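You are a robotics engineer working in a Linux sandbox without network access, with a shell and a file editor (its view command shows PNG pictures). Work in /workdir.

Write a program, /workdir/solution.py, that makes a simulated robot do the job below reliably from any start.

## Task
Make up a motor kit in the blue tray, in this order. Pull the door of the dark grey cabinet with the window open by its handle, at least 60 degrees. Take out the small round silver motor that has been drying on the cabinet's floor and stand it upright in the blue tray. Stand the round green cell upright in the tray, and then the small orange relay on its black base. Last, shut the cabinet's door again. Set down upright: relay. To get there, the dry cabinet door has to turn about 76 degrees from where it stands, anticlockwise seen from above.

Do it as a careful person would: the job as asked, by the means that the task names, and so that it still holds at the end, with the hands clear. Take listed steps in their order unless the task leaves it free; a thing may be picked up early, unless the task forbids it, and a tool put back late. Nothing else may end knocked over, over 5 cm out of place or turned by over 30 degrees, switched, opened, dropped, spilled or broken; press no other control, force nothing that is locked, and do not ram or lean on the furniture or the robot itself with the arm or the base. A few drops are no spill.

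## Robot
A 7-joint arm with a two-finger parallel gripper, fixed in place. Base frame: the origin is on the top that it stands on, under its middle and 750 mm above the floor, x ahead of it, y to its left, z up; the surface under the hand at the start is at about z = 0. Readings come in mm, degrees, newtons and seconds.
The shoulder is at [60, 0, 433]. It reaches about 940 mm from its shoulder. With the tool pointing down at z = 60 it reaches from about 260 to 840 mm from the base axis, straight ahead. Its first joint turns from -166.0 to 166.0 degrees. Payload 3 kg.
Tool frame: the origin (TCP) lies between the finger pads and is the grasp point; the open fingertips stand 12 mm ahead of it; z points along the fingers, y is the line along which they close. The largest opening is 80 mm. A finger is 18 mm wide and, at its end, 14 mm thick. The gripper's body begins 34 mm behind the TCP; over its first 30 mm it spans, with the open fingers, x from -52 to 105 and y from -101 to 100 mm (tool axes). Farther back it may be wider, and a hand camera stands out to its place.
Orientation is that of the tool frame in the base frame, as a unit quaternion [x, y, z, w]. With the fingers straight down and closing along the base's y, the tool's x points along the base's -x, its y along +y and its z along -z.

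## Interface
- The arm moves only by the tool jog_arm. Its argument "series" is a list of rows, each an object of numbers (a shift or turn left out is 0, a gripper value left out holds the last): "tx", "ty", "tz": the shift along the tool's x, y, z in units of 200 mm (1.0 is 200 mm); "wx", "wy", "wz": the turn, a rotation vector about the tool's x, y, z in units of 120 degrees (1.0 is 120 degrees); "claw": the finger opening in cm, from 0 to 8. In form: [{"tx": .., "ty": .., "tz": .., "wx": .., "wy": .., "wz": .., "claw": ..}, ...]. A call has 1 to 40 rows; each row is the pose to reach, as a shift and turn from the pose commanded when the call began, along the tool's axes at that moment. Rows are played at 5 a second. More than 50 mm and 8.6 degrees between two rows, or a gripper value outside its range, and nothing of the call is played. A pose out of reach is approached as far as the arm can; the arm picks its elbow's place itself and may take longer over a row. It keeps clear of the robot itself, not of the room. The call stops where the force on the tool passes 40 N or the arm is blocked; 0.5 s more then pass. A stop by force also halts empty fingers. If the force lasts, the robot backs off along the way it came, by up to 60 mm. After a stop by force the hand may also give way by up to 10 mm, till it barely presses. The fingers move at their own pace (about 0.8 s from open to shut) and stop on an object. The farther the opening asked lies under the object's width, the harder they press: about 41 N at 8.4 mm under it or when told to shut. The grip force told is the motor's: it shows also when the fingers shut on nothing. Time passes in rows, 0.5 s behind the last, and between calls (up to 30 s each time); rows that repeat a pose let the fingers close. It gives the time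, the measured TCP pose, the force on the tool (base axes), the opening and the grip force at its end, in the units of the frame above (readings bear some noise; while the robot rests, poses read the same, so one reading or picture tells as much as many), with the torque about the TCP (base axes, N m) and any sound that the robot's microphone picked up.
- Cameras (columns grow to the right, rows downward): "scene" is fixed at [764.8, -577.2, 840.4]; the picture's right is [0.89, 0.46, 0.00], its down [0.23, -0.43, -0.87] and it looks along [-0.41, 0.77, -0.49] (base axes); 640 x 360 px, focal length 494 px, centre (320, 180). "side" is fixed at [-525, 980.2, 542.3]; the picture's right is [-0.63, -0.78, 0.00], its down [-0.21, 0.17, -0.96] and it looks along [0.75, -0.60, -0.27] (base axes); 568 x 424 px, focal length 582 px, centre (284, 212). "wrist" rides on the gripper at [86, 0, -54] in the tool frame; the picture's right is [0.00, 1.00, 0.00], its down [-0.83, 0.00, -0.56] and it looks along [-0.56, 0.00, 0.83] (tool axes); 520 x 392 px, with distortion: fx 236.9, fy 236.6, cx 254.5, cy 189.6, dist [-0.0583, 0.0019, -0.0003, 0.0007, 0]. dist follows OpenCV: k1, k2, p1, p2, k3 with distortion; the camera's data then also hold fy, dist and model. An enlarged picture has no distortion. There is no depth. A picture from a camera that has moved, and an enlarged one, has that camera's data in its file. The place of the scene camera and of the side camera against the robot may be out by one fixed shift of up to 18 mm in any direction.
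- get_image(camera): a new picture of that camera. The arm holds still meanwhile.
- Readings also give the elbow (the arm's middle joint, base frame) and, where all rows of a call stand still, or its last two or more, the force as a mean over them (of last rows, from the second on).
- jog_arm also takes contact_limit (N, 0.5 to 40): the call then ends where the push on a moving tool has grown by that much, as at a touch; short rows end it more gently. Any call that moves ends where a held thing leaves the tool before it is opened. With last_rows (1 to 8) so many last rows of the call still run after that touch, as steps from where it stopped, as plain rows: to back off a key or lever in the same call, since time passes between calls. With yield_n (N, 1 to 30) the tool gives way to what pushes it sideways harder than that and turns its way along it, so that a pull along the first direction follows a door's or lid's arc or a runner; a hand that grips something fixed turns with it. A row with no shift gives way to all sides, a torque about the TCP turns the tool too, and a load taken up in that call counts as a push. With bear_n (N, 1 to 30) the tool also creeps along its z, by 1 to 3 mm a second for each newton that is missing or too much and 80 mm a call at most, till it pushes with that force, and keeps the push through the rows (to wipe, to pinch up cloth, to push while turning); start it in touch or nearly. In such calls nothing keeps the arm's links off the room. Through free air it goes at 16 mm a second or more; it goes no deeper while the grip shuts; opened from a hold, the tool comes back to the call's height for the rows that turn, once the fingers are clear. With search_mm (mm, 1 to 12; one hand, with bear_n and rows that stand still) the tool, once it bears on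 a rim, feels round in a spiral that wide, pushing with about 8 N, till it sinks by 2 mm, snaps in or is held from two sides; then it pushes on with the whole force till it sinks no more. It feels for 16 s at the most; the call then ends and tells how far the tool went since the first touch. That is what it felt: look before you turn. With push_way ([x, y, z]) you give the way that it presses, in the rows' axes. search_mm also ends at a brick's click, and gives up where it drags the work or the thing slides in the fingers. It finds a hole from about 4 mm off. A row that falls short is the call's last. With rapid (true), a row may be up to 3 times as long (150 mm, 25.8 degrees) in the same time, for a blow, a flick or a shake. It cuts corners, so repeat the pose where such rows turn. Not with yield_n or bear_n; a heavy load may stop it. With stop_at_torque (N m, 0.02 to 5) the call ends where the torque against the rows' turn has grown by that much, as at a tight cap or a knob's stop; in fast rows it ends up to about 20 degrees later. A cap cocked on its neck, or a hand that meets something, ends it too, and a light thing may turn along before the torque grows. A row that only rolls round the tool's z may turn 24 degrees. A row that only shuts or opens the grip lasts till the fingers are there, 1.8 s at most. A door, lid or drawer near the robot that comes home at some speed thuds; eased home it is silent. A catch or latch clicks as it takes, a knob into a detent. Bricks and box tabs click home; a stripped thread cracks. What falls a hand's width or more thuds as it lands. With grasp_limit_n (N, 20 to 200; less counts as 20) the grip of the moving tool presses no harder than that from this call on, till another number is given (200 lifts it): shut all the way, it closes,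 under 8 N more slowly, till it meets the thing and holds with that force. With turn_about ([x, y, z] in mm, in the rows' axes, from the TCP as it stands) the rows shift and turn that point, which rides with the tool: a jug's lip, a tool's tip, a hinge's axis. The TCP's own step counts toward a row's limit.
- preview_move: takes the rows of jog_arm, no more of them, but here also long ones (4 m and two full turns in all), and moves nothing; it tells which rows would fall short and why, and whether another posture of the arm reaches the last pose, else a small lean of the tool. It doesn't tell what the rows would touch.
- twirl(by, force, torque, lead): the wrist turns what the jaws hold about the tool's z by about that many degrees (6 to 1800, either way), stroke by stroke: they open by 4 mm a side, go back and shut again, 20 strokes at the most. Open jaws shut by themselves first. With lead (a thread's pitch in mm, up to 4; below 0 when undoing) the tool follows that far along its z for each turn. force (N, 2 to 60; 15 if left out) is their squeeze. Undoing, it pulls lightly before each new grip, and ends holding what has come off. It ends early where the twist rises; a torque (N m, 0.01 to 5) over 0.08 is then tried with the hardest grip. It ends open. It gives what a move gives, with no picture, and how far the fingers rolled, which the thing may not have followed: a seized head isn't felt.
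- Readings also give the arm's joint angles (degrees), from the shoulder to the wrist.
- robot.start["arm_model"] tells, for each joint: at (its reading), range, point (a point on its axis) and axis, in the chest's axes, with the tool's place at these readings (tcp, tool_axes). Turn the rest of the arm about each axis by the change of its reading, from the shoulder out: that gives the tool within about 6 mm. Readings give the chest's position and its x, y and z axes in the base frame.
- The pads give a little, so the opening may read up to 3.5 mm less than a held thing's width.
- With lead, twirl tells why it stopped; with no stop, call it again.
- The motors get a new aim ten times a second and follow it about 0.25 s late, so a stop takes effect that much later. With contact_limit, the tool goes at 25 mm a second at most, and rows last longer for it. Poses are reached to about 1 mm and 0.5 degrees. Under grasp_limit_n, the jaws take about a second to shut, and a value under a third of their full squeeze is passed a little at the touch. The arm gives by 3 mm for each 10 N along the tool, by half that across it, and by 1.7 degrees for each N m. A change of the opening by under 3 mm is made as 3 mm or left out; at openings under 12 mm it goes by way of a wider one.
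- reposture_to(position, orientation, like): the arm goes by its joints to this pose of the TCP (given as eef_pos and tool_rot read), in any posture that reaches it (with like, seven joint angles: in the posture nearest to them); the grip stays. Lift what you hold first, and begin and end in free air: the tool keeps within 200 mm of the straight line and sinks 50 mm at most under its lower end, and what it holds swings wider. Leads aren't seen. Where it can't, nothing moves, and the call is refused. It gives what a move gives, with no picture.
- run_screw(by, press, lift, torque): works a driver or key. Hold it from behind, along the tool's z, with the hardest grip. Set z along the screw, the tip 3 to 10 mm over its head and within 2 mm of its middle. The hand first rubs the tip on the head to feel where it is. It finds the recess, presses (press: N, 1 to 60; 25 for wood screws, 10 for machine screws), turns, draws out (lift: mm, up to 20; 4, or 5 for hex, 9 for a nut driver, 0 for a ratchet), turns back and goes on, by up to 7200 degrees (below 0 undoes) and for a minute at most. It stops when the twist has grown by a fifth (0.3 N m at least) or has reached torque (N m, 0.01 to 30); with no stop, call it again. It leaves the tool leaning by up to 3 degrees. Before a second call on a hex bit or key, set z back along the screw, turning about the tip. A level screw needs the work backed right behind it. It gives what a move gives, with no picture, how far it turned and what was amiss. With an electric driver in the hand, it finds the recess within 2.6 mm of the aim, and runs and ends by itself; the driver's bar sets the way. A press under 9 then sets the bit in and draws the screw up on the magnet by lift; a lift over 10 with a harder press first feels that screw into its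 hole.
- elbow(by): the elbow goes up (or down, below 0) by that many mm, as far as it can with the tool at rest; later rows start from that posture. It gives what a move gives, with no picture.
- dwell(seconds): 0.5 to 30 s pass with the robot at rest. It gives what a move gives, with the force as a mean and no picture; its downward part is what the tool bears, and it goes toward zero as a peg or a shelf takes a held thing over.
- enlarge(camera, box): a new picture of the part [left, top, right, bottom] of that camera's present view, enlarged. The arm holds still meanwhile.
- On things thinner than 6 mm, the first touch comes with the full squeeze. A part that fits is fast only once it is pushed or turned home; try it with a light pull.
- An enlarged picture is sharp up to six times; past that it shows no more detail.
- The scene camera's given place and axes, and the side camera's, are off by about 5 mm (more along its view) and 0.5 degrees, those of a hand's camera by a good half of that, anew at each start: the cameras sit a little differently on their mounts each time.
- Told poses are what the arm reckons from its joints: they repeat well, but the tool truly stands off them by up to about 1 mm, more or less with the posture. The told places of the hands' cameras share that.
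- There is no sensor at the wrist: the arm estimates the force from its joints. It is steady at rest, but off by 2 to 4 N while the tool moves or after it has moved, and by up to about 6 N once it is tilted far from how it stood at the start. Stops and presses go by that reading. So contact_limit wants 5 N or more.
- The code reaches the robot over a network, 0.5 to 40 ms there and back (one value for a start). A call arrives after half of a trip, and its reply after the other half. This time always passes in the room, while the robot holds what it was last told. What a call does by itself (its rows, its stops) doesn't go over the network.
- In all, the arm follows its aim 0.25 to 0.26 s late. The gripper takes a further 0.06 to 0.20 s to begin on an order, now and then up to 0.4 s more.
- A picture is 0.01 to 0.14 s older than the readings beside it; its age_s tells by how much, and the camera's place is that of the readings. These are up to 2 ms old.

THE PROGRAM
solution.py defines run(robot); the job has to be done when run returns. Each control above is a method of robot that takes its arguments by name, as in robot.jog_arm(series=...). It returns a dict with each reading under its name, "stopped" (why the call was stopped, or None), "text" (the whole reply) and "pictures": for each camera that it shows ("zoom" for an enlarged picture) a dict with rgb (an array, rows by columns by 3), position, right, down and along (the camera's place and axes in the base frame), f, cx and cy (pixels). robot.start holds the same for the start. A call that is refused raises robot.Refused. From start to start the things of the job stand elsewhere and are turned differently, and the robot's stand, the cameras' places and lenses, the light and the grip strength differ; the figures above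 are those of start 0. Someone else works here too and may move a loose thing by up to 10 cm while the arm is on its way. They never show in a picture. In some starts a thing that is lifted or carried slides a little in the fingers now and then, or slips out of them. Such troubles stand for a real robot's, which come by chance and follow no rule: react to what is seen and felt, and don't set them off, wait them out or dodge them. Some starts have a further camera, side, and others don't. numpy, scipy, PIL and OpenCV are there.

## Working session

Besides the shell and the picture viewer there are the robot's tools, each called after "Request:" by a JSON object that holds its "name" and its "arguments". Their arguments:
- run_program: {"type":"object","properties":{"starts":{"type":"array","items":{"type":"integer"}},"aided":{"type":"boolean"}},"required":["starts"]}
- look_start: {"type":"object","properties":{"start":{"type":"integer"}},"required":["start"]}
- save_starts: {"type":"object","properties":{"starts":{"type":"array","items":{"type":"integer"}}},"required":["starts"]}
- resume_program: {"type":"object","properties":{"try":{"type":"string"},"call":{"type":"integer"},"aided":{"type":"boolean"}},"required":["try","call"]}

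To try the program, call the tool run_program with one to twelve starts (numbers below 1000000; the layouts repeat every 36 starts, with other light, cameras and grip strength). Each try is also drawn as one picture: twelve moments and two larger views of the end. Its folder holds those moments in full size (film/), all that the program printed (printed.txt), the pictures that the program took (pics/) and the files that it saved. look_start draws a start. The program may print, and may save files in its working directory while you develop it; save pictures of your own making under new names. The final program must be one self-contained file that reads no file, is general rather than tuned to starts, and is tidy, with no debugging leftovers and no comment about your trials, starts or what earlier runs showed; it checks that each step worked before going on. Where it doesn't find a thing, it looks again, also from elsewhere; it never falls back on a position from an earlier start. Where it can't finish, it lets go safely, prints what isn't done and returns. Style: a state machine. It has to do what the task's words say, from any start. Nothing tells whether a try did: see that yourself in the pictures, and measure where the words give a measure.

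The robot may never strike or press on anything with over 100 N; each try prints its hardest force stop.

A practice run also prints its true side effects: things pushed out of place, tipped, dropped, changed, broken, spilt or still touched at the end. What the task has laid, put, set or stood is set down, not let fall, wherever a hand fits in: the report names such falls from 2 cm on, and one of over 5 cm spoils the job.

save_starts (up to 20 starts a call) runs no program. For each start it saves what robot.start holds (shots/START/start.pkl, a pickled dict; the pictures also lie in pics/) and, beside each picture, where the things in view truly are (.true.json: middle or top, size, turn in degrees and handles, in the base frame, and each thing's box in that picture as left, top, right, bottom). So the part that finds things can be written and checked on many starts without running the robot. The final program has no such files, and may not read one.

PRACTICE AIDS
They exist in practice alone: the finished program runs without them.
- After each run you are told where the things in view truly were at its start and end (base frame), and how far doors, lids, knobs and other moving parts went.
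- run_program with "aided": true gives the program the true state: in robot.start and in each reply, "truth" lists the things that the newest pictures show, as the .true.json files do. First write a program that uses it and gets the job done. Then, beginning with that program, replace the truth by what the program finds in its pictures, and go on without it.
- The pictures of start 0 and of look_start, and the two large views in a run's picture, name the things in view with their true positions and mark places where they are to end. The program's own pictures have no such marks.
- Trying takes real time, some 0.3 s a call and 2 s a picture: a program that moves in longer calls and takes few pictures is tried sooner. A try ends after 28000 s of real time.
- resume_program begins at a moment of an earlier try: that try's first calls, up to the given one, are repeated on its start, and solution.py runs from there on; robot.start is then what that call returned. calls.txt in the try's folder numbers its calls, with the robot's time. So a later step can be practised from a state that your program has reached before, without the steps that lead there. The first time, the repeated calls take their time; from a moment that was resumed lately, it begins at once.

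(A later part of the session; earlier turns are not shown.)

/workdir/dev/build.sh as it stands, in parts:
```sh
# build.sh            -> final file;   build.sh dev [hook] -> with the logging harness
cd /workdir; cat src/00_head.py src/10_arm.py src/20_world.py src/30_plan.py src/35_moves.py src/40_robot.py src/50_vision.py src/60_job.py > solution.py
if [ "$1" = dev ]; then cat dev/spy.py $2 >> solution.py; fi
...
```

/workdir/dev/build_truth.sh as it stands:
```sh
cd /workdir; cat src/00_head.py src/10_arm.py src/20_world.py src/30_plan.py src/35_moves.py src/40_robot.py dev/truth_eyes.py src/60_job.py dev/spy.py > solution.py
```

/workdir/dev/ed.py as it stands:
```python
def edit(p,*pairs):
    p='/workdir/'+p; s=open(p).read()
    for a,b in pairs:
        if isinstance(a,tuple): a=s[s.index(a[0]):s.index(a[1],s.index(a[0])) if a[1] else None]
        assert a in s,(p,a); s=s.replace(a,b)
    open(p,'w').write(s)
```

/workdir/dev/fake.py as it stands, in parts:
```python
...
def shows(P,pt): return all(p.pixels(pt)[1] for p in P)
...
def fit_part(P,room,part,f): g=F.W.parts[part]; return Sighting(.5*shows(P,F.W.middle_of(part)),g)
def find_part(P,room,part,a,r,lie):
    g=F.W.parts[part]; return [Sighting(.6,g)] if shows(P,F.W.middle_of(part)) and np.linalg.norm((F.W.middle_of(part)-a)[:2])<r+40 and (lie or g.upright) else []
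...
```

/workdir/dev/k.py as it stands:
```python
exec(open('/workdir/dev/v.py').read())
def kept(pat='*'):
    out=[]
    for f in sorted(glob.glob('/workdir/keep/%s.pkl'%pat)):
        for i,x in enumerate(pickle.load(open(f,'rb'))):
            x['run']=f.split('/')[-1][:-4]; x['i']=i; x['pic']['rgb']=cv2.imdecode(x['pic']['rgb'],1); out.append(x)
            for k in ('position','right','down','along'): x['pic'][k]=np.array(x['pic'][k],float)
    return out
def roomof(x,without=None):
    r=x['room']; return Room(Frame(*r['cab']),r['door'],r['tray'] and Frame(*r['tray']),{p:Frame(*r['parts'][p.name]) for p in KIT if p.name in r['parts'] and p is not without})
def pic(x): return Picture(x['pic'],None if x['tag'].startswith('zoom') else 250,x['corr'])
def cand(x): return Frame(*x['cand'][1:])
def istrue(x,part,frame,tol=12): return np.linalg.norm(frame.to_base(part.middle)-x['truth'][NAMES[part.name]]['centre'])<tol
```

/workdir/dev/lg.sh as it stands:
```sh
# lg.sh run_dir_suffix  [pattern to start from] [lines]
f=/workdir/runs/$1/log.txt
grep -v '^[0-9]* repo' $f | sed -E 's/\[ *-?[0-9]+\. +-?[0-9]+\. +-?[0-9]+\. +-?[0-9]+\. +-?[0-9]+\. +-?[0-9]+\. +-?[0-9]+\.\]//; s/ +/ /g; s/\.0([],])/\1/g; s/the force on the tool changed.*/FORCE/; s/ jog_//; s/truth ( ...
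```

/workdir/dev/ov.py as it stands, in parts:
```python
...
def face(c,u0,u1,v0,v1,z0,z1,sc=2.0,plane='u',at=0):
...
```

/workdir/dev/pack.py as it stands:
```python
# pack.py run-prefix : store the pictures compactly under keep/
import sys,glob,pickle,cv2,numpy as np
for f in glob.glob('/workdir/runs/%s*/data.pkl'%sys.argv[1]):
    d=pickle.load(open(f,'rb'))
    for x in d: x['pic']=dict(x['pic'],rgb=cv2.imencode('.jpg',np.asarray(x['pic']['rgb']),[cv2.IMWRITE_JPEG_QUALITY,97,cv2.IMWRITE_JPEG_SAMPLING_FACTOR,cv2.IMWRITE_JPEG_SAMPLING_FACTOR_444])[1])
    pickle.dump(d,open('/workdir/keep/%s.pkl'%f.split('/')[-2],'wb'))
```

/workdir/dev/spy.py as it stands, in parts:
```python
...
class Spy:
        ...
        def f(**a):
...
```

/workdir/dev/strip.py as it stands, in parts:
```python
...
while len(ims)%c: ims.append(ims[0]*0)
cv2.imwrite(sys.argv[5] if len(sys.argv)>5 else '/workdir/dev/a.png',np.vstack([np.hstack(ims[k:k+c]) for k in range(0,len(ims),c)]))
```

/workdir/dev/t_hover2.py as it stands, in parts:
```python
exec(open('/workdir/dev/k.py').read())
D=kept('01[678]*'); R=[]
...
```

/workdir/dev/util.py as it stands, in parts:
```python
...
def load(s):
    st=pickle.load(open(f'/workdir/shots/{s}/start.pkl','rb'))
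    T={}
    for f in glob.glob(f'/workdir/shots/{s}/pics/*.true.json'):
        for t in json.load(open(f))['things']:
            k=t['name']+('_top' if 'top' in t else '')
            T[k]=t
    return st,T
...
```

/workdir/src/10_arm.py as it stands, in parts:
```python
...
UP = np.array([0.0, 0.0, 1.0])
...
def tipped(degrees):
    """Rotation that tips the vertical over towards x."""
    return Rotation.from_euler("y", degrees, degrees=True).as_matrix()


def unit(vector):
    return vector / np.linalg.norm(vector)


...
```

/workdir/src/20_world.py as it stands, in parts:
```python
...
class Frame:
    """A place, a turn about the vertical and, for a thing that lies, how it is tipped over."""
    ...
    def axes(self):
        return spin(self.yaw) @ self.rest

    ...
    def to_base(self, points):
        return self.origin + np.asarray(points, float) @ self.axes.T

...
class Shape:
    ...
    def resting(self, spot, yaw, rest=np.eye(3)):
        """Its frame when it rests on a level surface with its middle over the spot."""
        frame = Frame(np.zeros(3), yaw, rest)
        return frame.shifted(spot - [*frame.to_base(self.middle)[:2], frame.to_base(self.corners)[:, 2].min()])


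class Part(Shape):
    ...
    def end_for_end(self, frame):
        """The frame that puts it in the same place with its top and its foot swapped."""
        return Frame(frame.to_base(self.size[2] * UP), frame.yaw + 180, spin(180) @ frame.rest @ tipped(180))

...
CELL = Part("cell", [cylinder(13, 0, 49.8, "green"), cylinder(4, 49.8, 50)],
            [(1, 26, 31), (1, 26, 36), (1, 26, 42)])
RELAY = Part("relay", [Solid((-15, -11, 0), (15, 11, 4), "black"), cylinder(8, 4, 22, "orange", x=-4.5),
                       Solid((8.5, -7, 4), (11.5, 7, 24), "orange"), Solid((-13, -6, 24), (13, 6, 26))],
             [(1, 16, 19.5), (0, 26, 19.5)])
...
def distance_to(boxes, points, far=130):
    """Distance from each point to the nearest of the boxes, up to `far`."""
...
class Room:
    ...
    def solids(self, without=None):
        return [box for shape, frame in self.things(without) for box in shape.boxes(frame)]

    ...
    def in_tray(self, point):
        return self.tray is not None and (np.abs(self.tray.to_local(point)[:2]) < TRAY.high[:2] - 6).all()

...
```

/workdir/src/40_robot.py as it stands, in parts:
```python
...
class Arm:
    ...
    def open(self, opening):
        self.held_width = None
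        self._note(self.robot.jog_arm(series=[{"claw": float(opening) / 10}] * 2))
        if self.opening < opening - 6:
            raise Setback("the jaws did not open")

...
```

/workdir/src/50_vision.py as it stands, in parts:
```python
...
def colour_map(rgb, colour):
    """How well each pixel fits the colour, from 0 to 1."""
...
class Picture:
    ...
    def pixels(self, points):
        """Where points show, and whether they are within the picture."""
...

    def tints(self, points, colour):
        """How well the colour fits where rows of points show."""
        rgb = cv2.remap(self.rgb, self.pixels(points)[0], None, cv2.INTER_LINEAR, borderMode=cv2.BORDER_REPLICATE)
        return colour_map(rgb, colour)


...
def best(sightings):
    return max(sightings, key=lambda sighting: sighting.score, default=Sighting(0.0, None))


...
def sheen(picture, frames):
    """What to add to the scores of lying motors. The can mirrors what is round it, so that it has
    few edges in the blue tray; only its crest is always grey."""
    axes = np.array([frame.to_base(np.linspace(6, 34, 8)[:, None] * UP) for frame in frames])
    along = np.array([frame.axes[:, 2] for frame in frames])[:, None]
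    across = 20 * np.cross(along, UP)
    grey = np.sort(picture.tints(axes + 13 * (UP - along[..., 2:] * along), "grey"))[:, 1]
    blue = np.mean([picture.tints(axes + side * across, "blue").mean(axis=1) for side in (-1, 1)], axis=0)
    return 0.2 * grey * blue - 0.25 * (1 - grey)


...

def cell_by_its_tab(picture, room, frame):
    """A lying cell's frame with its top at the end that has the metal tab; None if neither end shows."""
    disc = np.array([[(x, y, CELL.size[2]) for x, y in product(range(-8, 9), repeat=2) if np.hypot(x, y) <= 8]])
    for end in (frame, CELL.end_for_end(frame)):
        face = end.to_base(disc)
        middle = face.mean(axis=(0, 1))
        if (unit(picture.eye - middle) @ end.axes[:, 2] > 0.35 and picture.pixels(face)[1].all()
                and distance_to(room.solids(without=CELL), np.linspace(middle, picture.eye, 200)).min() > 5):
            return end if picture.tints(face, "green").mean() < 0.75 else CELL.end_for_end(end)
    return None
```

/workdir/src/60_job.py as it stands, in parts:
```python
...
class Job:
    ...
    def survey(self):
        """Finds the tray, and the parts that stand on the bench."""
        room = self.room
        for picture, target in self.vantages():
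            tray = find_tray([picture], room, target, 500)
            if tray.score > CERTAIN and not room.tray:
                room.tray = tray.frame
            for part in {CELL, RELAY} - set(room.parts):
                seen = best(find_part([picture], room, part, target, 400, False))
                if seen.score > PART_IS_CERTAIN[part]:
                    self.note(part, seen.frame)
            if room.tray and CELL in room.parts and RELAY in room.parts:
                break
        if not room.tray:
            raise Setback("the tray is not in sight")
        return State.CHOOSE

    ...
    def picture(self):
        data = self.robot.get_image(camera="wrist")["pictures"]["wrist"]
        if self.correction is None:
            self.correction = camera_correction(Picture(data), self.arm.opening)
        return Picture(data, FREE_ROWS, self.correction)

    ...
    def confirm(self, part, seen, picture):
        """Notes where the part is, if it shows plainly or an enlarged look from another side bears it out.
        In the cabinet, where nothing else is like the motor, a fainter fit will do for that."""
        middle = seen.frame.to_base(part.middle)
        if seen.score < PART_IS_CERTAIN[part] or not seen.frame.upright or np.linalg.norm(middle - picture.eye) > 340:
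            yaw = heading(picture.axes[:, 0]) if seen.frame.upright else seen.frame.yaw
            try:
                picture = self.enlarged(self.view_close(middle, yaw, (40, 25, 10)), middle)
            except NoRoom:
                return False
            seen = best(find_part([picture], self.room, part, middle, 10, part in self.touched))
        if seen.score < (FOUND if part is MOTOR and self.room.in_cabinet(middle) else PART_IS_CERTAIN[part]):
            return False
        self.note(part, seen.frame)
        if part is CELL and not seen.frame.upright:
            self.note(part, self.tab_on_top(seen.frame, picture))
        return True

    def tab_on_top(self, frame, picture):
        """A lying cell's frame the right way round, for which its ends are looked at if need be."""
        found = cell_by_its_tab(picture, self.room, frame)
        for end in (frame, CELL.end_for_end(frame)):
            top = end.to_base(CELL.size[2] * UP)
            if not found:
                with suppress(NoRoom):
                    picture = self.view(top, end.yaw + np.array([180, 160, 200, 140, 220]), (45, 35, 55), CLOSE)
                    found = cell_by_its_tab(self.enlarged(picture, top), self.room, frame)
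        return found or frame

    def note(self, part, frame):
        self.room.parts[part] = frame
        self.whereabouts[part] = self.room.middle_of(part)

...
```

```bash
cd /workdir; cp old/solution_021.py solution.py; cat dev/lg2.sh; python dev/pack.py 023; for s in 1001 1005 1006; do echo == $s; awk '/INJECT drop/{f=1} f' runs/023_start$s/log.txt | grep -vE "^[0-9]+ (repo|jog_)" | cut -c1-190 | head -${N:-32}; done
```

```text
# states, setbacks, truth and the best sighting only
sh /workdir/dev/lg.sh "$1" "$2" 100000 | grep -v '^[0-9]* [0-9].*w [0-9.]* [0-9.]* *$' | sed -E 's/(find_part [a-z]+ [^;]*;[^;]*);.*/\1/; s/ LYING/L/g; s/find_part/fp/; s/^[0-9]+ PIC/PIC/' | awk '/^PIC/{printf "%s",$0; next}{print}' | head -${3:-100} | cut -c1-140
== 1001
INJECT drop
   truth cell with a tab [445.0, 565.0, 28.0] yaw 143.0 tilt 0 [3.0, 53.0]
   truth open relay [463.0, 490.0, 19.0] yaw -100.0 tilt 103 [-2.0, 40.0]
SETBACK what the jaws held has slipped
STATE recover relay w26 [ 0.   0.  19.5] lean 0
STATE check_kit relay 
84 PIC 15
   find_tray 0.74 [429.  543.4   0. ] 147.3
   find_part cell 0.66 [444.2 567.3   3. ] 0.0; 0.33 [431.1 562.9  12.2] 29.0 LYING45; 0.26 [483.6 560.1  16. ] 152.0 LYING90
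   find_part motor 0.49 [444.2 527.4   3. ] 0.0; -0.02 [494.8 519.9  33.8] 139.0 LYING122; -0.04 [483.2 507.9  14.4] 221.0 LYING58
STATE locate relay 
86 PIC 16
   find_part relay 0.38 [456.8 470.6  18.3] 58.5 LYING95; 0.38 [456.3 470.7  18.3] 58.5 LYING95; 0.33 [453.2 472.8  14.7] 58.5 LYING100
88 PIC 17
89 PICZ 18
   find_part relay 0.28 [450.6 490.6  18.3] 330.5 LYING95; 0.27 [458.4 484.5  14.7] 64.0 LYING100; 0.26 [455.3 481.   14.7] 40.0 LYING100
91 PIC 19
   find_part relay 0.33 [340.  549.3  11.7] 152.0 LYING100; 0.33 [340.4 549.3  11.7] 152.0 LYING100; 0.29 [452.4 495.8  18.3] 328.0 LYING95
93 PIC 20
94 PICZ 21
   find_part relay 0.23 [342.2 550.7  11.7] 152.0 LYING100; 0.21 [331.7 549.5   0. ] 245.0; 0.18 [349.5 526.6  14.7] 69.5 LYING100
97 PIC 22
   find_part relay 0.35 [452.6 473.5  18.3] 61.0 LYING95; 0.35 [452.8 473.7  18.3] 61.5 LYING95; 0.31 [448.8 476.4  14.7] 58.5 LYING100
99 PIC 23
   find_part relay 0.42 [455.7 474.6  18.3] 64.0 LYING95; 0.40 [456.7 474.7  18.3] 66.5 LYING95; 0.37 [450.8 494.3  18.3] 336.0 LYING95
102 PIC 24
   find_part relay 0.33 [475.7 500.7   3. ] 221.5; 0.32 [475.6 500.8   3. ] 42.5; 0.32 [466.4 499.    3. ] 146.5
108 PIC 25
   find_part relay 0.37 [338.5  86.2   0. ] 45.0; 0.37 [288.1 -79.1  15.3] 250.5 LYING95; 0.36 [288.  -79.2  15.3] 250.5 LYING95
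113 PIC 26
114 PICZ 27
   find_part relay 0.39 [345.8  94.8   0. ] 226.5; 0.34 [343.5  92.5   0. ] 45.5; 0.30 [330.4 102.7  15.3] 320.0 LYING95
== 1005
INJECT drop
   truth cell with a tab [489.0, 88.0, 28.0] yaw -162.0 tilt 0 [3.0, 53.0]
   truth open relay [457.0, 93.0, 16.0] yaw 167.0 tilt 0 [3.0, 29.0]
SETBACK what the jaws held has slipped
STATE recover relay w16 [ 0.   0.  19.5] lean 10
STATE check_kit relay 
88 PIC 16
   find_tray 0.63 [509.4  55.4   0. ] 176.5
   find_part cell 0.60 [488.6  87.9   3. ] 0.0; 0.27 [450.1  78.4  16. ] 266.5 LYING90; 0.26 [504.8 103.8  16. ] 189.5 LYING90
   find_part motor 0.40 [533.6  55.7   3. ] 0.0; 0.25 [553.1  48.3  16.4] 136.0 LYING90; 0.25 [529.6  74.5  16.4] 309.0 LYING90
STATE locate relay 
90 PIC 17
   find_part relay 0.39 [457.6  93.7   3. ] 165.5; 0.39 [457.6  93.8   3. ] 347.0; 0.29 [586.9  94.4  11.7] 5.5 LYING100
93 PIC 18
94 PICZ 19
   find_part relay 0.52 [457.3  93.8   3. ] 165.5; 0.46 [457.1  93.4   3. ] 346.5; 0.45 [455.3  83.9  14.7] 77.5 LYING100
STATE pick relay 
STATE roll relay 
SETBACK the relay is out of reach
STATE recover relay 
STATE locate relay 
97 PIC 20
   find_part relay 0.56 [458.   93.5   3. ] 168.0; 0.44 [458.   93.6   3. ] 346.5; 0.36 [456.   84.8  14.7] 75.0 LYING100
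STATE pick relay 
STATE roll relay 
SETBACK the relay is out of reach
STATE recover relay 
STATE locate relay 
100 PIC 21
   find_part relay 0.55 [458.   93.8   3. ] 168.0; 0.43 [457.6  94.    3. ] 349.0; 0.36 [456.4  84.9  14.7] 75.0 LYING100
STATE pick relay 
STATE roll relay 
== 1006
INJECT drop
   truth cell with a tab [423.0, 446.0, 76.0] yaw 65.0 tilt 4 [51.0, 102.0]
   truth damp motor [429.0, 428.0, 28.0] yaw 124.0 tilt 0 [3.0, 52.0]
   truth cell with a tab [416.0, 488.0, 16.0] yaw 14.0 tilt 90 [-1.0, 33.0]
   truth blue board tray [401.0, 468.0, 15.0] yaw -54.0 tilt 0 [0.0, 30.0]
SETBACK what the jaws held has slipped
STATE recover cell w26 [ 0.  0. 31.] lean 50
STATE check_kit cell 
86 PIC 13
   find_tray 0.69 [400.1 467.9   0. ] 125.8
   find_part motor 0.46 [427.6 428.5   3. ] 0.0; 0.13 [413.  466.5   3. ] 0.0; 0.03 [421.5 460.4  16.4] 104.0 LYING90
STATE locate cell 
88 PIC 14
   find_part cell 0.76 [421.  464.1  16. ] 104.0 LYING90; 0.75 [408.3 512.4  16. ] 285.5 LYING90; 0.24 [491.2 328.9  13. ] 315.0 LYING90
91 PIC 15
92 PICZ 16
   find_part cell 0.74 [423.1 464.9  16. ] 106.5 LYING90; 0.71 [409.4 512.8  16. ] 285.5 LYING90; 0.28 [417.  480.6   3. ] 0.0
   cell_by_its_tab [408.9 512.8  16. ] 286
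STATE pick cell 
95 PIC 17
   fit_part cell 0.44 [409.7 512.1  16. ] 284.0 LYING90
   truth cell with a tab [418.0, 488.0, 16.0] yaw 7.0 tilt 90 [-2.0, 33.0]
   truth cell with a tab [420.0, 483.0, 62.0] yaw 6.0 tilt 90 [44.0, 79.0]
STATE carry cell w26 [ 9.  0. 42.] lean 70
   truth cell with a tab [373.0, 506.0, 73.0] yaw -27.0 tilt 179 [48.0, 98.0]
100 PIC 18
STATE set_down cell w26 [ 9.  0. 42.] lean 70
   truth cell with a tab [374.0, 506.0, 28.0] yaw -27.0 tilt 179 [3.0, 53.0]
   truth cell with a tab [374.0, 506.0, 31.0] yaw -27.0 tilt 179 [6.0, 56.0]
   truth cell with a tab [374.0, 506.0, 28.0] yaw -27.0 tilt 179 [3.0, 53.0]
   truth cell with a tab [374.0, 506.0, 28.0] yaw -27.0 tilt 180 [3.0, 53.0]
STATE check_kit cell 
```

```bash
cd /workdir && ls keep | grep 023; cat > dev/show.py <<'EOF'
# show.py run:idx[:x0,y0,x1,y1] ... -> dev/a.png
exec(open('/workdir/dev/k.py').read())
ims=[]; C={}
for a in sys.argv[1:]:
    r,i,*b=a.split(':'); D=C.setdefault(r,kept(r)); im=D[int(i)]['pic']['rgb'][...,::-1]
    if b: x0,y0,x1,y1=map(int,b[0].split(',')); im=im[y0:y1,x0:x1]
    im=cv2.resize(im,(440,330),interpolation=cv2.INTER_CUBIC); cv2.putText(im,a[-14:],(4,16),0,.5,(0,255,255),2); ims.append(im)
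while len(ims)%3: ims.append(ims[0]*0)
cv2.imwrite('/workdir/dev/a.png',np.vstack([np.hstack(ims[k:k+3]) for k in range(0,len(ims),3)]))
EOF
python dev/show.py '023*1006:16' '023*1006:17' '023*1006:19:150,30,370,195' '023*1001:18' '023*1001:23:150,30,370,195' '023*1005:19'
```

```text
023_start1001.pkl
023_start1003.pkl
023_start1005.pkl
023_start1006.pkl
023_start1010.pkl
023_start1014.pkl
023_start1017.pkl
023_start1021.pkl
```

View /workdir/dev/a.png

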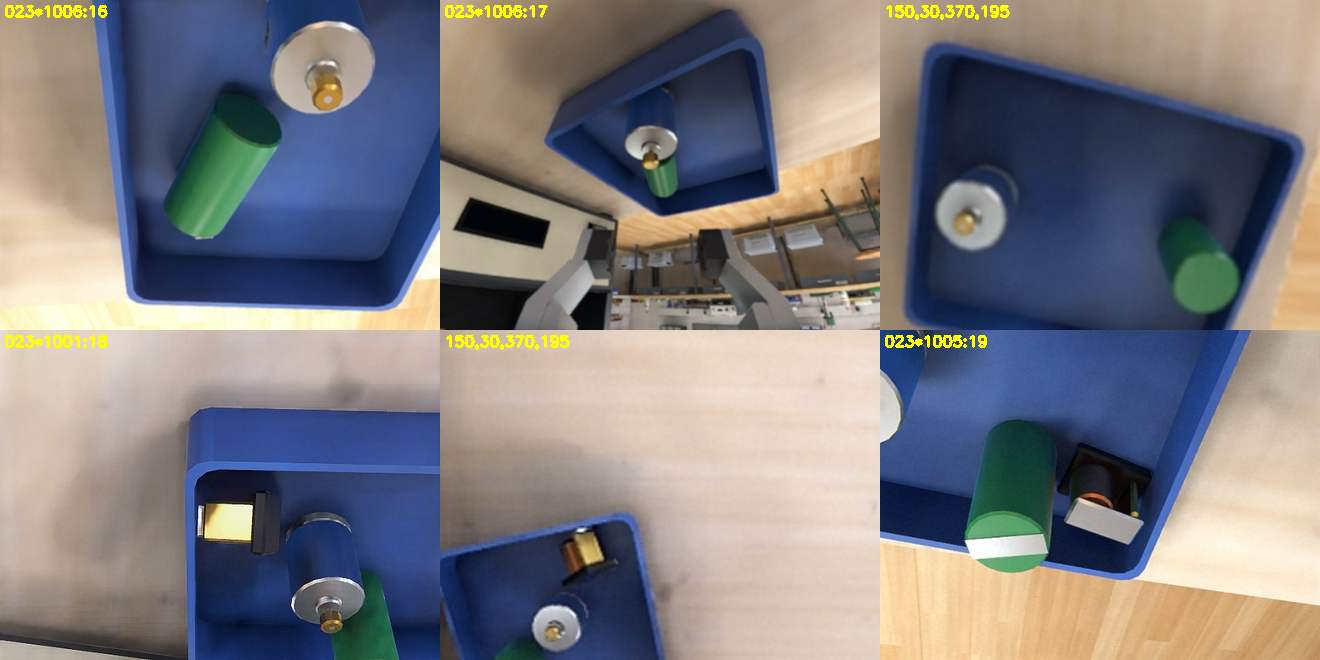

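```bash
cd /workdir && rm -f runs/023_*/data.pkl; cat dev/v.py | head -40; cat > dev/t_tab.py <<'EOF'
exec(open('/workdir/dev/k.py').read())
D=kept('*'); R=[]
for x in D:
    t=x['seen'].get('cell with a tab')
    if not t or x['room']['cab'] is None or x['tag'].startswith(('carry','pick','survey','find_')): continue
    p=pic(x); room=roomof(x,CELL); c=np.array(t['centre'],float)
    if not p.pixels(c)[1] or np.linalg.norm(c-p.eye)>380: continue
    if t['tilt']<5 or t['tilt']>175:
        if not x['tag'].startswith(('check_kit','locate cell','zoom locate cell')): continue
        s=fit_part([p],room,CELL,Frame(c*[1,1,0])); ends=[s.frame]
    else:
        if 'cell' not in x['tag']: continue
        s=best(find_part([p],room,CELL,c,10,True))
        if s.frame is None or s.frame.upright: continue
        ends=[s.frame,CELL.end_for_end(s.frame)]
    if s.score<.4 or np.linalg.norm(s.frame.to_base(CELL.middle)-c)>8: continue
    for end in ends:
        g=np.array([[(a,b,50) for a in np.arange(-14,14.1,1)] for b in np.arange(-14,14.1,1)]); face=end.to_base(g); m=face.mean(axis=(0,1))
        cos=unit(p.eye-m)@end.axes[:,2]
        if cos>.35 and p.pixels(face)[1].all() and distance_to(room.solids(without=CELL),np.linspace(m,p.eye,200)).min()>5:
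            R.append(dict(run=x['run'],i=x['i'],tag=x['tag'],tilt=t['tilt'],cos=cos,rgb=cv2.remap(p.rgb,p.pixels(face)[0],None,cv2.INTER_LINEAR)))
pickle.dump(R,open('/tmp/tab.pkl','wb')); print(len(R),Counter(round(r['tilt']/90) for r in R))
EOF
OMP_NUM_THREADS=1 timeout 570 python dev/t_tab.py
```

```text
import sys,time; sys.path.insert(0,'/workdir/dev')
from data import *
exec(''.join(open(f'/workdir/src/{n}.py').read() for n in '00_head 10_arm 20_world 30_plan 35_moves 50_vision'.split()))
cv2.setNumThreads(1)
NAMES={'motor':'damp motor','cell':'cell with a tab','relay':'open relay'}
def tframe(t): return Frame(np.array([*t['centre'][:2],t['foot_top_z'][0]],float),t['yaw'])
def overlay(pic,shape,frame,radius=None,px=200):
    radius=radius or np.linalg.norm(shape.size)*0.7; P=Patch(pic,frame.to_base(shape.middle),px//2,2*radius/px,[],[])
    f=cast(shape,frame,P.eye,P.rays)[1]; e=(f!=np.roll(f,1,0))|(f!=np.roll(f,1,1)); im=P.rgb[:,:,::-1].astype(np.uint8).copy(); im[e]=(255,0,255); return im

def truecab(D,x):
    o,R=hframe([y for y in D if y['run']==x['run'] and 'damp motor' in y['truth'] and 'dry cabinet door' in y['truth']][0]['truth']); return Frame(o,heading(R[:,0]))
_c={}
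def corr(D,x):
    if x['run'] not in _c:
        s=[y for y in D if y['run']==x['run'] and y['tag'].startswith('survey')][0]; _c[x['run']]=camera_correction(Picture(s['pic']),s['last']['opening'])
    return _c[x['run']]
def trueroom(D,x):
    T=x['truth']; r=Room(truecab(D,x),T['dry cabinet door']['now'])
    if 'blue board tray' in T: r.tray=tframe(T['blue board tray'])
    for p in KIT:
        if NAMES[p.name] in T and T[NAMES[p.name]]['tilt']<5: r.parts[p]=tframe(T[NAMES[p.name]])
    return r
238 Counter({0: 203, 1: 28, 2: 7})
```

```bash
cd /workdir && cat > dev/t_tab2.py <<'EOF'
exec(open('/workdir/dev/k.py').read())
R=pickle.load(open('/tmp/tab.pkl','rb'))
yy,xx=np.mgrid[-14:15,-14:15]; rr=np.hypot(xx,yy)
for r in R:
    L=np.log(r['rgb']+6); g=L[...,1]-L[...,0]
    r['old']=colour_map(r['rgb'],'green')[rr<=8].mean()
    r['mid']=np.median(g[rr<=3]); r['hi']=np.percentile(g[rr<=10],85); r['lo']=np.percentile(g[rr<=7],25)
    r['f']=r['lo']/r['hi']
up=[r for r in R if r['tilt']<5]
print('upright: old',np.percentile([r['old'] for r in up],[0,50,95,100]).round(2),'lo',np.percentile([r['lo'] for r in up],[0,50,95,100]).round(2),'hi',np.percentile([r['hi'] for r in up],[0,5,50,100]).round(2),'f',np.percentile([r['f'] for r in up],[0,50,95,100]).round(2))
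S=sorted([r for r in R if r['tilt']>=5],key=lambda r:r['f'])+sorted(up,key=lambda r:-r['f'])[:5]
ims=[]
for r in S:
    im=cv2.resize(r['rgb'][...,::-1].astype(np.uint8),(130,130),interpolation=cv2.INTER_NEAREST); im=np.vstack([im,np.zeros((48,130,3),np.uint8)])
    for k,s in enumerate(('t%d old%.2f'%(r['tilt'],r['old']),'lo%.2f hi%.2f'%(r['lo'],r['hi']),'f%.2f %s'%(r['f'],'Z' if 'zoom' in r['tag'] else ''))): cv2.putText(im,s,(2,143+15*k),0,.42,(0,255,255),1)
    ims.append(im)
while len(ims)%10: ims.append(ims[0]*0)
cv2.imwrite('/workdir/dev/a.png',np.vstack([np.hstack(ims[k:k+10]) for k in range(0,len(ims),10)]))
EOF
python dev/t_tab2.py
```

```text
upright: old [0.  0.4 0.5 0.6] lo [-0.1 -0.   0.   0.1] hi [0.1 0.2 0.6 0.9] f [-0.2 -0.   0.1  0.2]
```

View /workdir/dev/a.png

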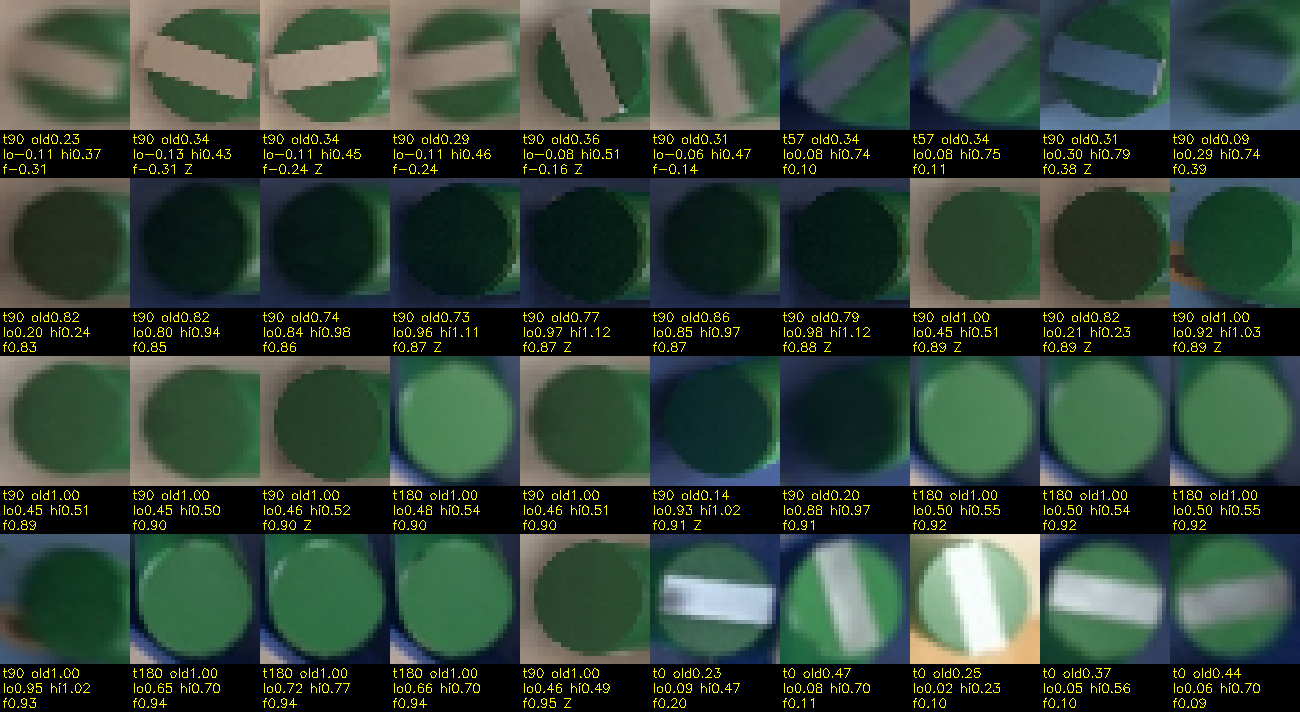

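```bash
cd /workdir && python - <<'EOF'
exec(open('dev/ed.py').read())
s=open('src/50_vision.py').read()
a=s.index('def cell_by_its_tab')
s=s[:a]+'''def cell_by_its_tab(picture, room, frame):
    """The cell's frame with its top at the end that has the metal tab; None if neither end shows.
    The tab crosses the middle of its end, which in any light is then far less green than beside it."""
    disc = np.array([[(x, y, CELL.size[2]) for x, y in product(range(-10, 11), repeat=2) if np.hypot(x, y) <= 10]])
    inner = np.hypot(disc[..., 0], disc[..., 1]) <= 7
    for end in (frame, CELL.end_for_end(frame)):
        face = end.to_base(disc)
        middle = face.mean(axis=(0, 1))
        if (unit(picture.eye - middle) @ end.axes[:, 2] > 0.35 and picture.pixels(face)[1].all()
                and distance_to(room.solids(without=CELL), np.linspace(middle, picture.eye, 200)).min() > 5):
            red, green, _ = np.log(picture.colours(face) + 6).transpose(2, 0, 1)
            is_plain = np.percentile((green - red)[inner], 25) > max(0.1, 0.62 * np.percentile(green - red, 85))
            return CELL.end_for_end(end) if is_plain else end
    return None


'''
open('src/50_vision.py','w').write(s)
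edit('src/50_vision.py',
('''    def tints(self, points, colour):
        """How well the colour fits where rows of points show."""
        rgb = cv2.remap(self.rgb, self.pixels(points)[0], None, cv2.INTER_LINEAR, borderMode=cv2.BORDER_REPLICATE)
        return colour_map(rgb, colour)
''','''    def colours(self, points):
        """The colours where rows of points show."""
        return cv2.remap(self.rgb, self.pixels(points)[0], None, cv2.INTER_LINEAR, borderMode=cv2.BORDER_REPLICATE)
'''),
('''    grey = np.sort(picture.tints(axes + 13 * (UP - along[..., 2:] * along), "grey"))[:, 1]
    blue = np.mean([picture.tints(axes + side * across, "blue").mean(axis=1) for side in (-1, 1)], axis=0)
''','''    grey = np.sort(colour_map(picture.colours(axes + 13 * (UP - along[..., 2:] * along)), "grey"))[:, 1]
    blue = colour_map(picture.colours(np.hstack([axes - across, axes + across])), "blue").mean(axis=1)
'''))
edit('src/60_job.py',
("""                self.note(part, seen.frame)
            else:
                del room.parts[part]
""","""                self.note(part, part is CELL and cell_by_its_tab(picture, room, seen.frame) or seen.frame)
            else:
                del room.parts[part]
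"""),
("""        if part is CELL and not seen.frame.upright:""","""        if part is CELL and part in self.touched:"""),
('''"""A lying cell's frame the right way round''','''"""The cell's frame the right way round'''))
EOF
cat > dev/t_relay.py <<'EOF'
exec(open('/workdir/dev/k.py').read())
D=kept('*'); lo,st=int(sys.argv[1]),int(sys.argv[2]); n=0
HEAD=tipped(180)
for x in D:
    t=x['seen'].get('open relay')
    if not t or 'locate relay' not in x['tag']: continue
    p=pic(x); room=roomof(x,RELAY); c=np.array(t['centre'],float)
    if not p.pixels(c)[1] or np.linalg.norm(c-p.eye)>380: continue
    if t['tilt']<5 and not room.in_tray(c): continue
    n+=1
    if n%st!=lo: continue
    S=find_part([p],room,RELAY,c,10,True)
    d=lambda s:'%.2f(%.0fmm t%.0f y%.0f)'%(s.score,np.linalg.norm((s.frame.to_base(RELAY.middle)-c)[:2]),np.degrees(np.arccos(s.frame.rest[2,2])),s.frame.yaw%360)
    h=best(fit_part([p],room,RELAY,RELAY.resting(c,y,HEAD)) for y in range(0,360,30))
    print(x['run'][:3]+x['run'][9:],x['i'],'Z' if 'zoom' in x['tag'] else '-','TRAY' if room.in_tray(c) else 'bench','t%d y%d'%(t['tilt'],t['yaw']%360),*map(d,S[:2]),'| head %.2f'%h.score,flush=True)
EOF
export OMP_NUM_THREADS=1; python dev/t_relay.py 0 2 > /tmp/r0.txt & python dev/t_relay.py 1 2 > /tmp/r1.txt; wait; cat /tmp/r0.txt /tmp/r1.txt | sort -k1,1 -k2,2n
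```

```text
01829 18 - bench t100 y198 0.50(2mm t95 y106) 0.49(2mm t95 y106) | head 0.35
01829 19 - bench t100 y198 0.63(2mm t100 y107) 0.49(11mm t95 y104) | head 0.34
01829 20 Z bench t100 y198 0.72(2mm t100 y107) 0.54(2mm t100 y106) | head 0.35
01829 24 - bench t100 y285 0.61(3mm t95 y194) 0.61(4mm t95 y197) | head 0.41
01829 25 - bench t100 y285 0.63(1mm t100 y194) 0.62(1mm t100 y194) | head 0.37
01829 26 Z bench t100 y285 0.72(1mm t100 y194) 0.67(1mm t100 y194) | head 0.35
01829 28 - bench t100 y272 0.53(3mm t100 y179) 0.48(6mm t95 y179) | head 0.31
01829 29 - bench t100 y272 0.62(1mm t100 y182) 0.61(2mm t100 y184) | head 0.36
01829 30 Z bench t100 y272 0.72(1mm t100 y182) 0.67(1mm t100 y182) | head 0.39
01835 16 - TRAY t0 y79 0.56(2mm t0 y80) 0.50(2mm t0 y256) | head 0.33
01835 18 - TRAY t0 y70 0.57(1mm t0 y70) 0.52(1mm t0 y250) | head 0.34
0231001 16 - TRAY t103 y260 0.38(8mm t95 y58) 0.38(8mm t95 y58) | head 0.26
0231001 17 - TRAY t103 y260 0.32(6mm t95 y330) 0.29(42mm t95 y48) | head 0.28
0231001 18 Z TRAY t103 y260 0.28(6mm t95 y330) 0.26(6mm t100 y64) | head 0.24
0231001 19 - TRAY t103 y260 0.29(1mm t95 y328) 0.29(0mm t95 y315) | head 0.25
0231001 23 - TRAY t103 y260 0.41(4mm t95 y64) 0.40(4mm t95 y66) | head 0.30
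0231001 40 - TRAY t103 y260 0.36(7mm t95 y62) 0.34(8mm t95 y58) | head 0.28
0231001 41 - TRAY t103 y260 0.28(6mm t95 y328) 0.25(2mm t100 y331) | head 0.25
0231001 42 Z TRAY t103 y260 0.31(6mm t95 y330) 0.30(5mm t100 y56) | head 0.28
0231001 43 - TRAY t103 y260 0.31(0mm t95 y312) 0.30(1mm t95 y328) | head 0.24
0231001 47 - TRAY t103 y260 0.44(4mm t95 y64) 0.41(4mm t95 y64) | head 0.29
0231001 52 - TRAY t103 y260 0.37(9mm t95 y59) 0.36(9mm t95 y58) | head 0.28
0231001 53 - TRAY t103 y260 0.27(41mm t95 y53) 0.27(41mm t95 y46) | head 0.22
0231001 54 Z TRAY t103 y260 0.29(42mm t95 y46) 0.29(41mm t95 y48) | head 0.25
0231001 55 - TRAY t103 y260 0.29(0mm t95 y315) 0.29(1mm t95 y323) | head 0.24
0231001 61 - TRAY t103 y260 0.42(4mm t95 y66) 0.39(4mm t95 y64) | head 0.25
0231001 78 - TRAY t103 y260 0.34(9mm t95 y56) 0.34(9mm t95 y56) | head 0.26
0231001 79 - TRAY t103 y260 0.31(6mm t95 y330) 0.29(41mm t95 y48) | head 0.25
0231001 80 Z TRAY t103 y260 0.29(2mm t100 y54) 0.26(12mm t95 y330) | head 0.22
0231001 81 - TRAY t103 y260 0.30(0mm t95 y307) 0.29(2mm t95 y328) | head 0.26
0231001 87 - TRAY t103 y260 0.39(4mm t95 y66) 0.39(4mm t95 y62) | head 0.29
0231003 34 - TRAY t100 y77 0.58(2mm t95 y166) 0.56(1mm t95 y166) | head 0.33
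0231003 35 - TRAY t100 y77 0.46(1mm t100 y168) 0.44(1mm t100 y168) | head 0.17
0231003 36 Z TRAY t100 y77 0.56(1mm t100 y168) 0.54(1mm t100 y168) | head 0.19
0231003 38 - bench t100 y225 0.48(3mm t100 y317) 0.46(2mm t100 y317) | head 0.26
0231003 39 - bench t100 y225 0.62(2mm t100 y315) 0.48(11mm t95 y320) | head 0.34
0231003 40 Z bench t100 y225 0.72(2mm t100 y318) 0.51(10mm t95 y320) | head 0.33
0231003 45 - bench t95 y195 0.65(1mm t95 y194) 0.63(1mm t95 y194) | head 0.31
0231003 46 - bench t95 y195 0.66(1mm t95 y197) 0.64(1mm t95 y197) | head 0.35
0231003 47 Z bench t95 y195 0.74(1mm t95 y197) 0.71(0mm t95 y197) | head 0.39
0231005 17 - TRAY t0 y167 0.40(1mm t0 y166) 0.39(1mm t0 y347) | head 0.27
0231005 18 - TRAY t0 y167 0.52(1mm t0 y166) 0.43(0mm t0 y346) | head 0.24
0231005 19 Z TRAY t0 y167 0.52(1mm t0 y166) 0.46(0mm t0 y346) | head 0.26
0231005 20 - TRAY t0 y167 0.56(1mm t0 y168) 0.44(1mm t0 y346) | head 0.34
0231005 21 - TRAY t0 y167 0.55(1mm t0 y168) 0.43(1mm t0 y349) | head 0.34
0231010 17 - TRAY t95 y12 0.59(1mm t95 y14) 0.58(1mm t95 y16) | head 0.32
0231010 18 - TRAY t95 y12 0.63(1mm t95 y14) 0.63(1mm t95 y14) | head 0.28
0231010 19 Z TRAY t95 y12 0.71(1mm t95 y14) 0.71(1mm t95 y14) | head 0.29
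0231010 21 - bench t95 y104 0.41(2mm t95 y106) 0.39(2mm t95 y104) | head 0.23
0231010 22 - bench t95 y104 0.62(3mm t95 y104) 0.62(3mm t95 y104) | head 0.31
0231010 23 Z bench t95 y104 0.74(3mm t95 y104) 0.74(3mm t95 y104) | head 0.38
0231014 26 - TRAY t100 y217 0.44(1mm t95 y126) 0.44(1mm t95 y120) | head 0.26
0231014 27 - TRAY t100 y217 0.46(3mm t100 y126) 0.46(2mm t100 y128) | head 0.23
0231014 28 Z TRAY t100 y217 0.54(2mm t100 y128) 0.53(2mm t100 y128) | head 0.22
0231014 30 - bench t100 y255 0.54(3mm t95 y166) 0.53(3mm t95 y165) | head 0.43
0231014 31 - bench t100 y255 0.52(1mm t100 y168) 0.50(2mm t100 y163) | head 0.31
0231014 32 Z bench t100 y255 0.66(1mm t100 y166) 0.55(2mm t100 y162) | head 0.36
0231014 38 - TRAY t0 y127 0.52(3mm t0 y126) 0.51(3mm t0 y304) | head 0.34
0231021 21 - TRAY t95 y77 0.31(1mm t95 y78) 0.31(1mm t95 y75) | head 0.18
0231021 24 - TRAY t95 y77 0.59(1mm t95 y75) 0.56(0mm t95 y78) | head 0.24
0231021 25 Z TRAY t95 y77 0.68(1mm t95 y78) 0.63(1mm t95 y78) | head 0.27
0231021 27 - bench t95 y75 0.56(2mm t95 y72) 0.53(2mm t95 y72) | head 0.27
0231021 28 - bench t95 y75 0.57(0mm t95 y74) 0.56(1mm t95 y74) | head 0.29
0231021 29 Z bench t95 y75 0.73(1mm t95 y74) 0.72(1mm t95 y74) | head 0.36
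```

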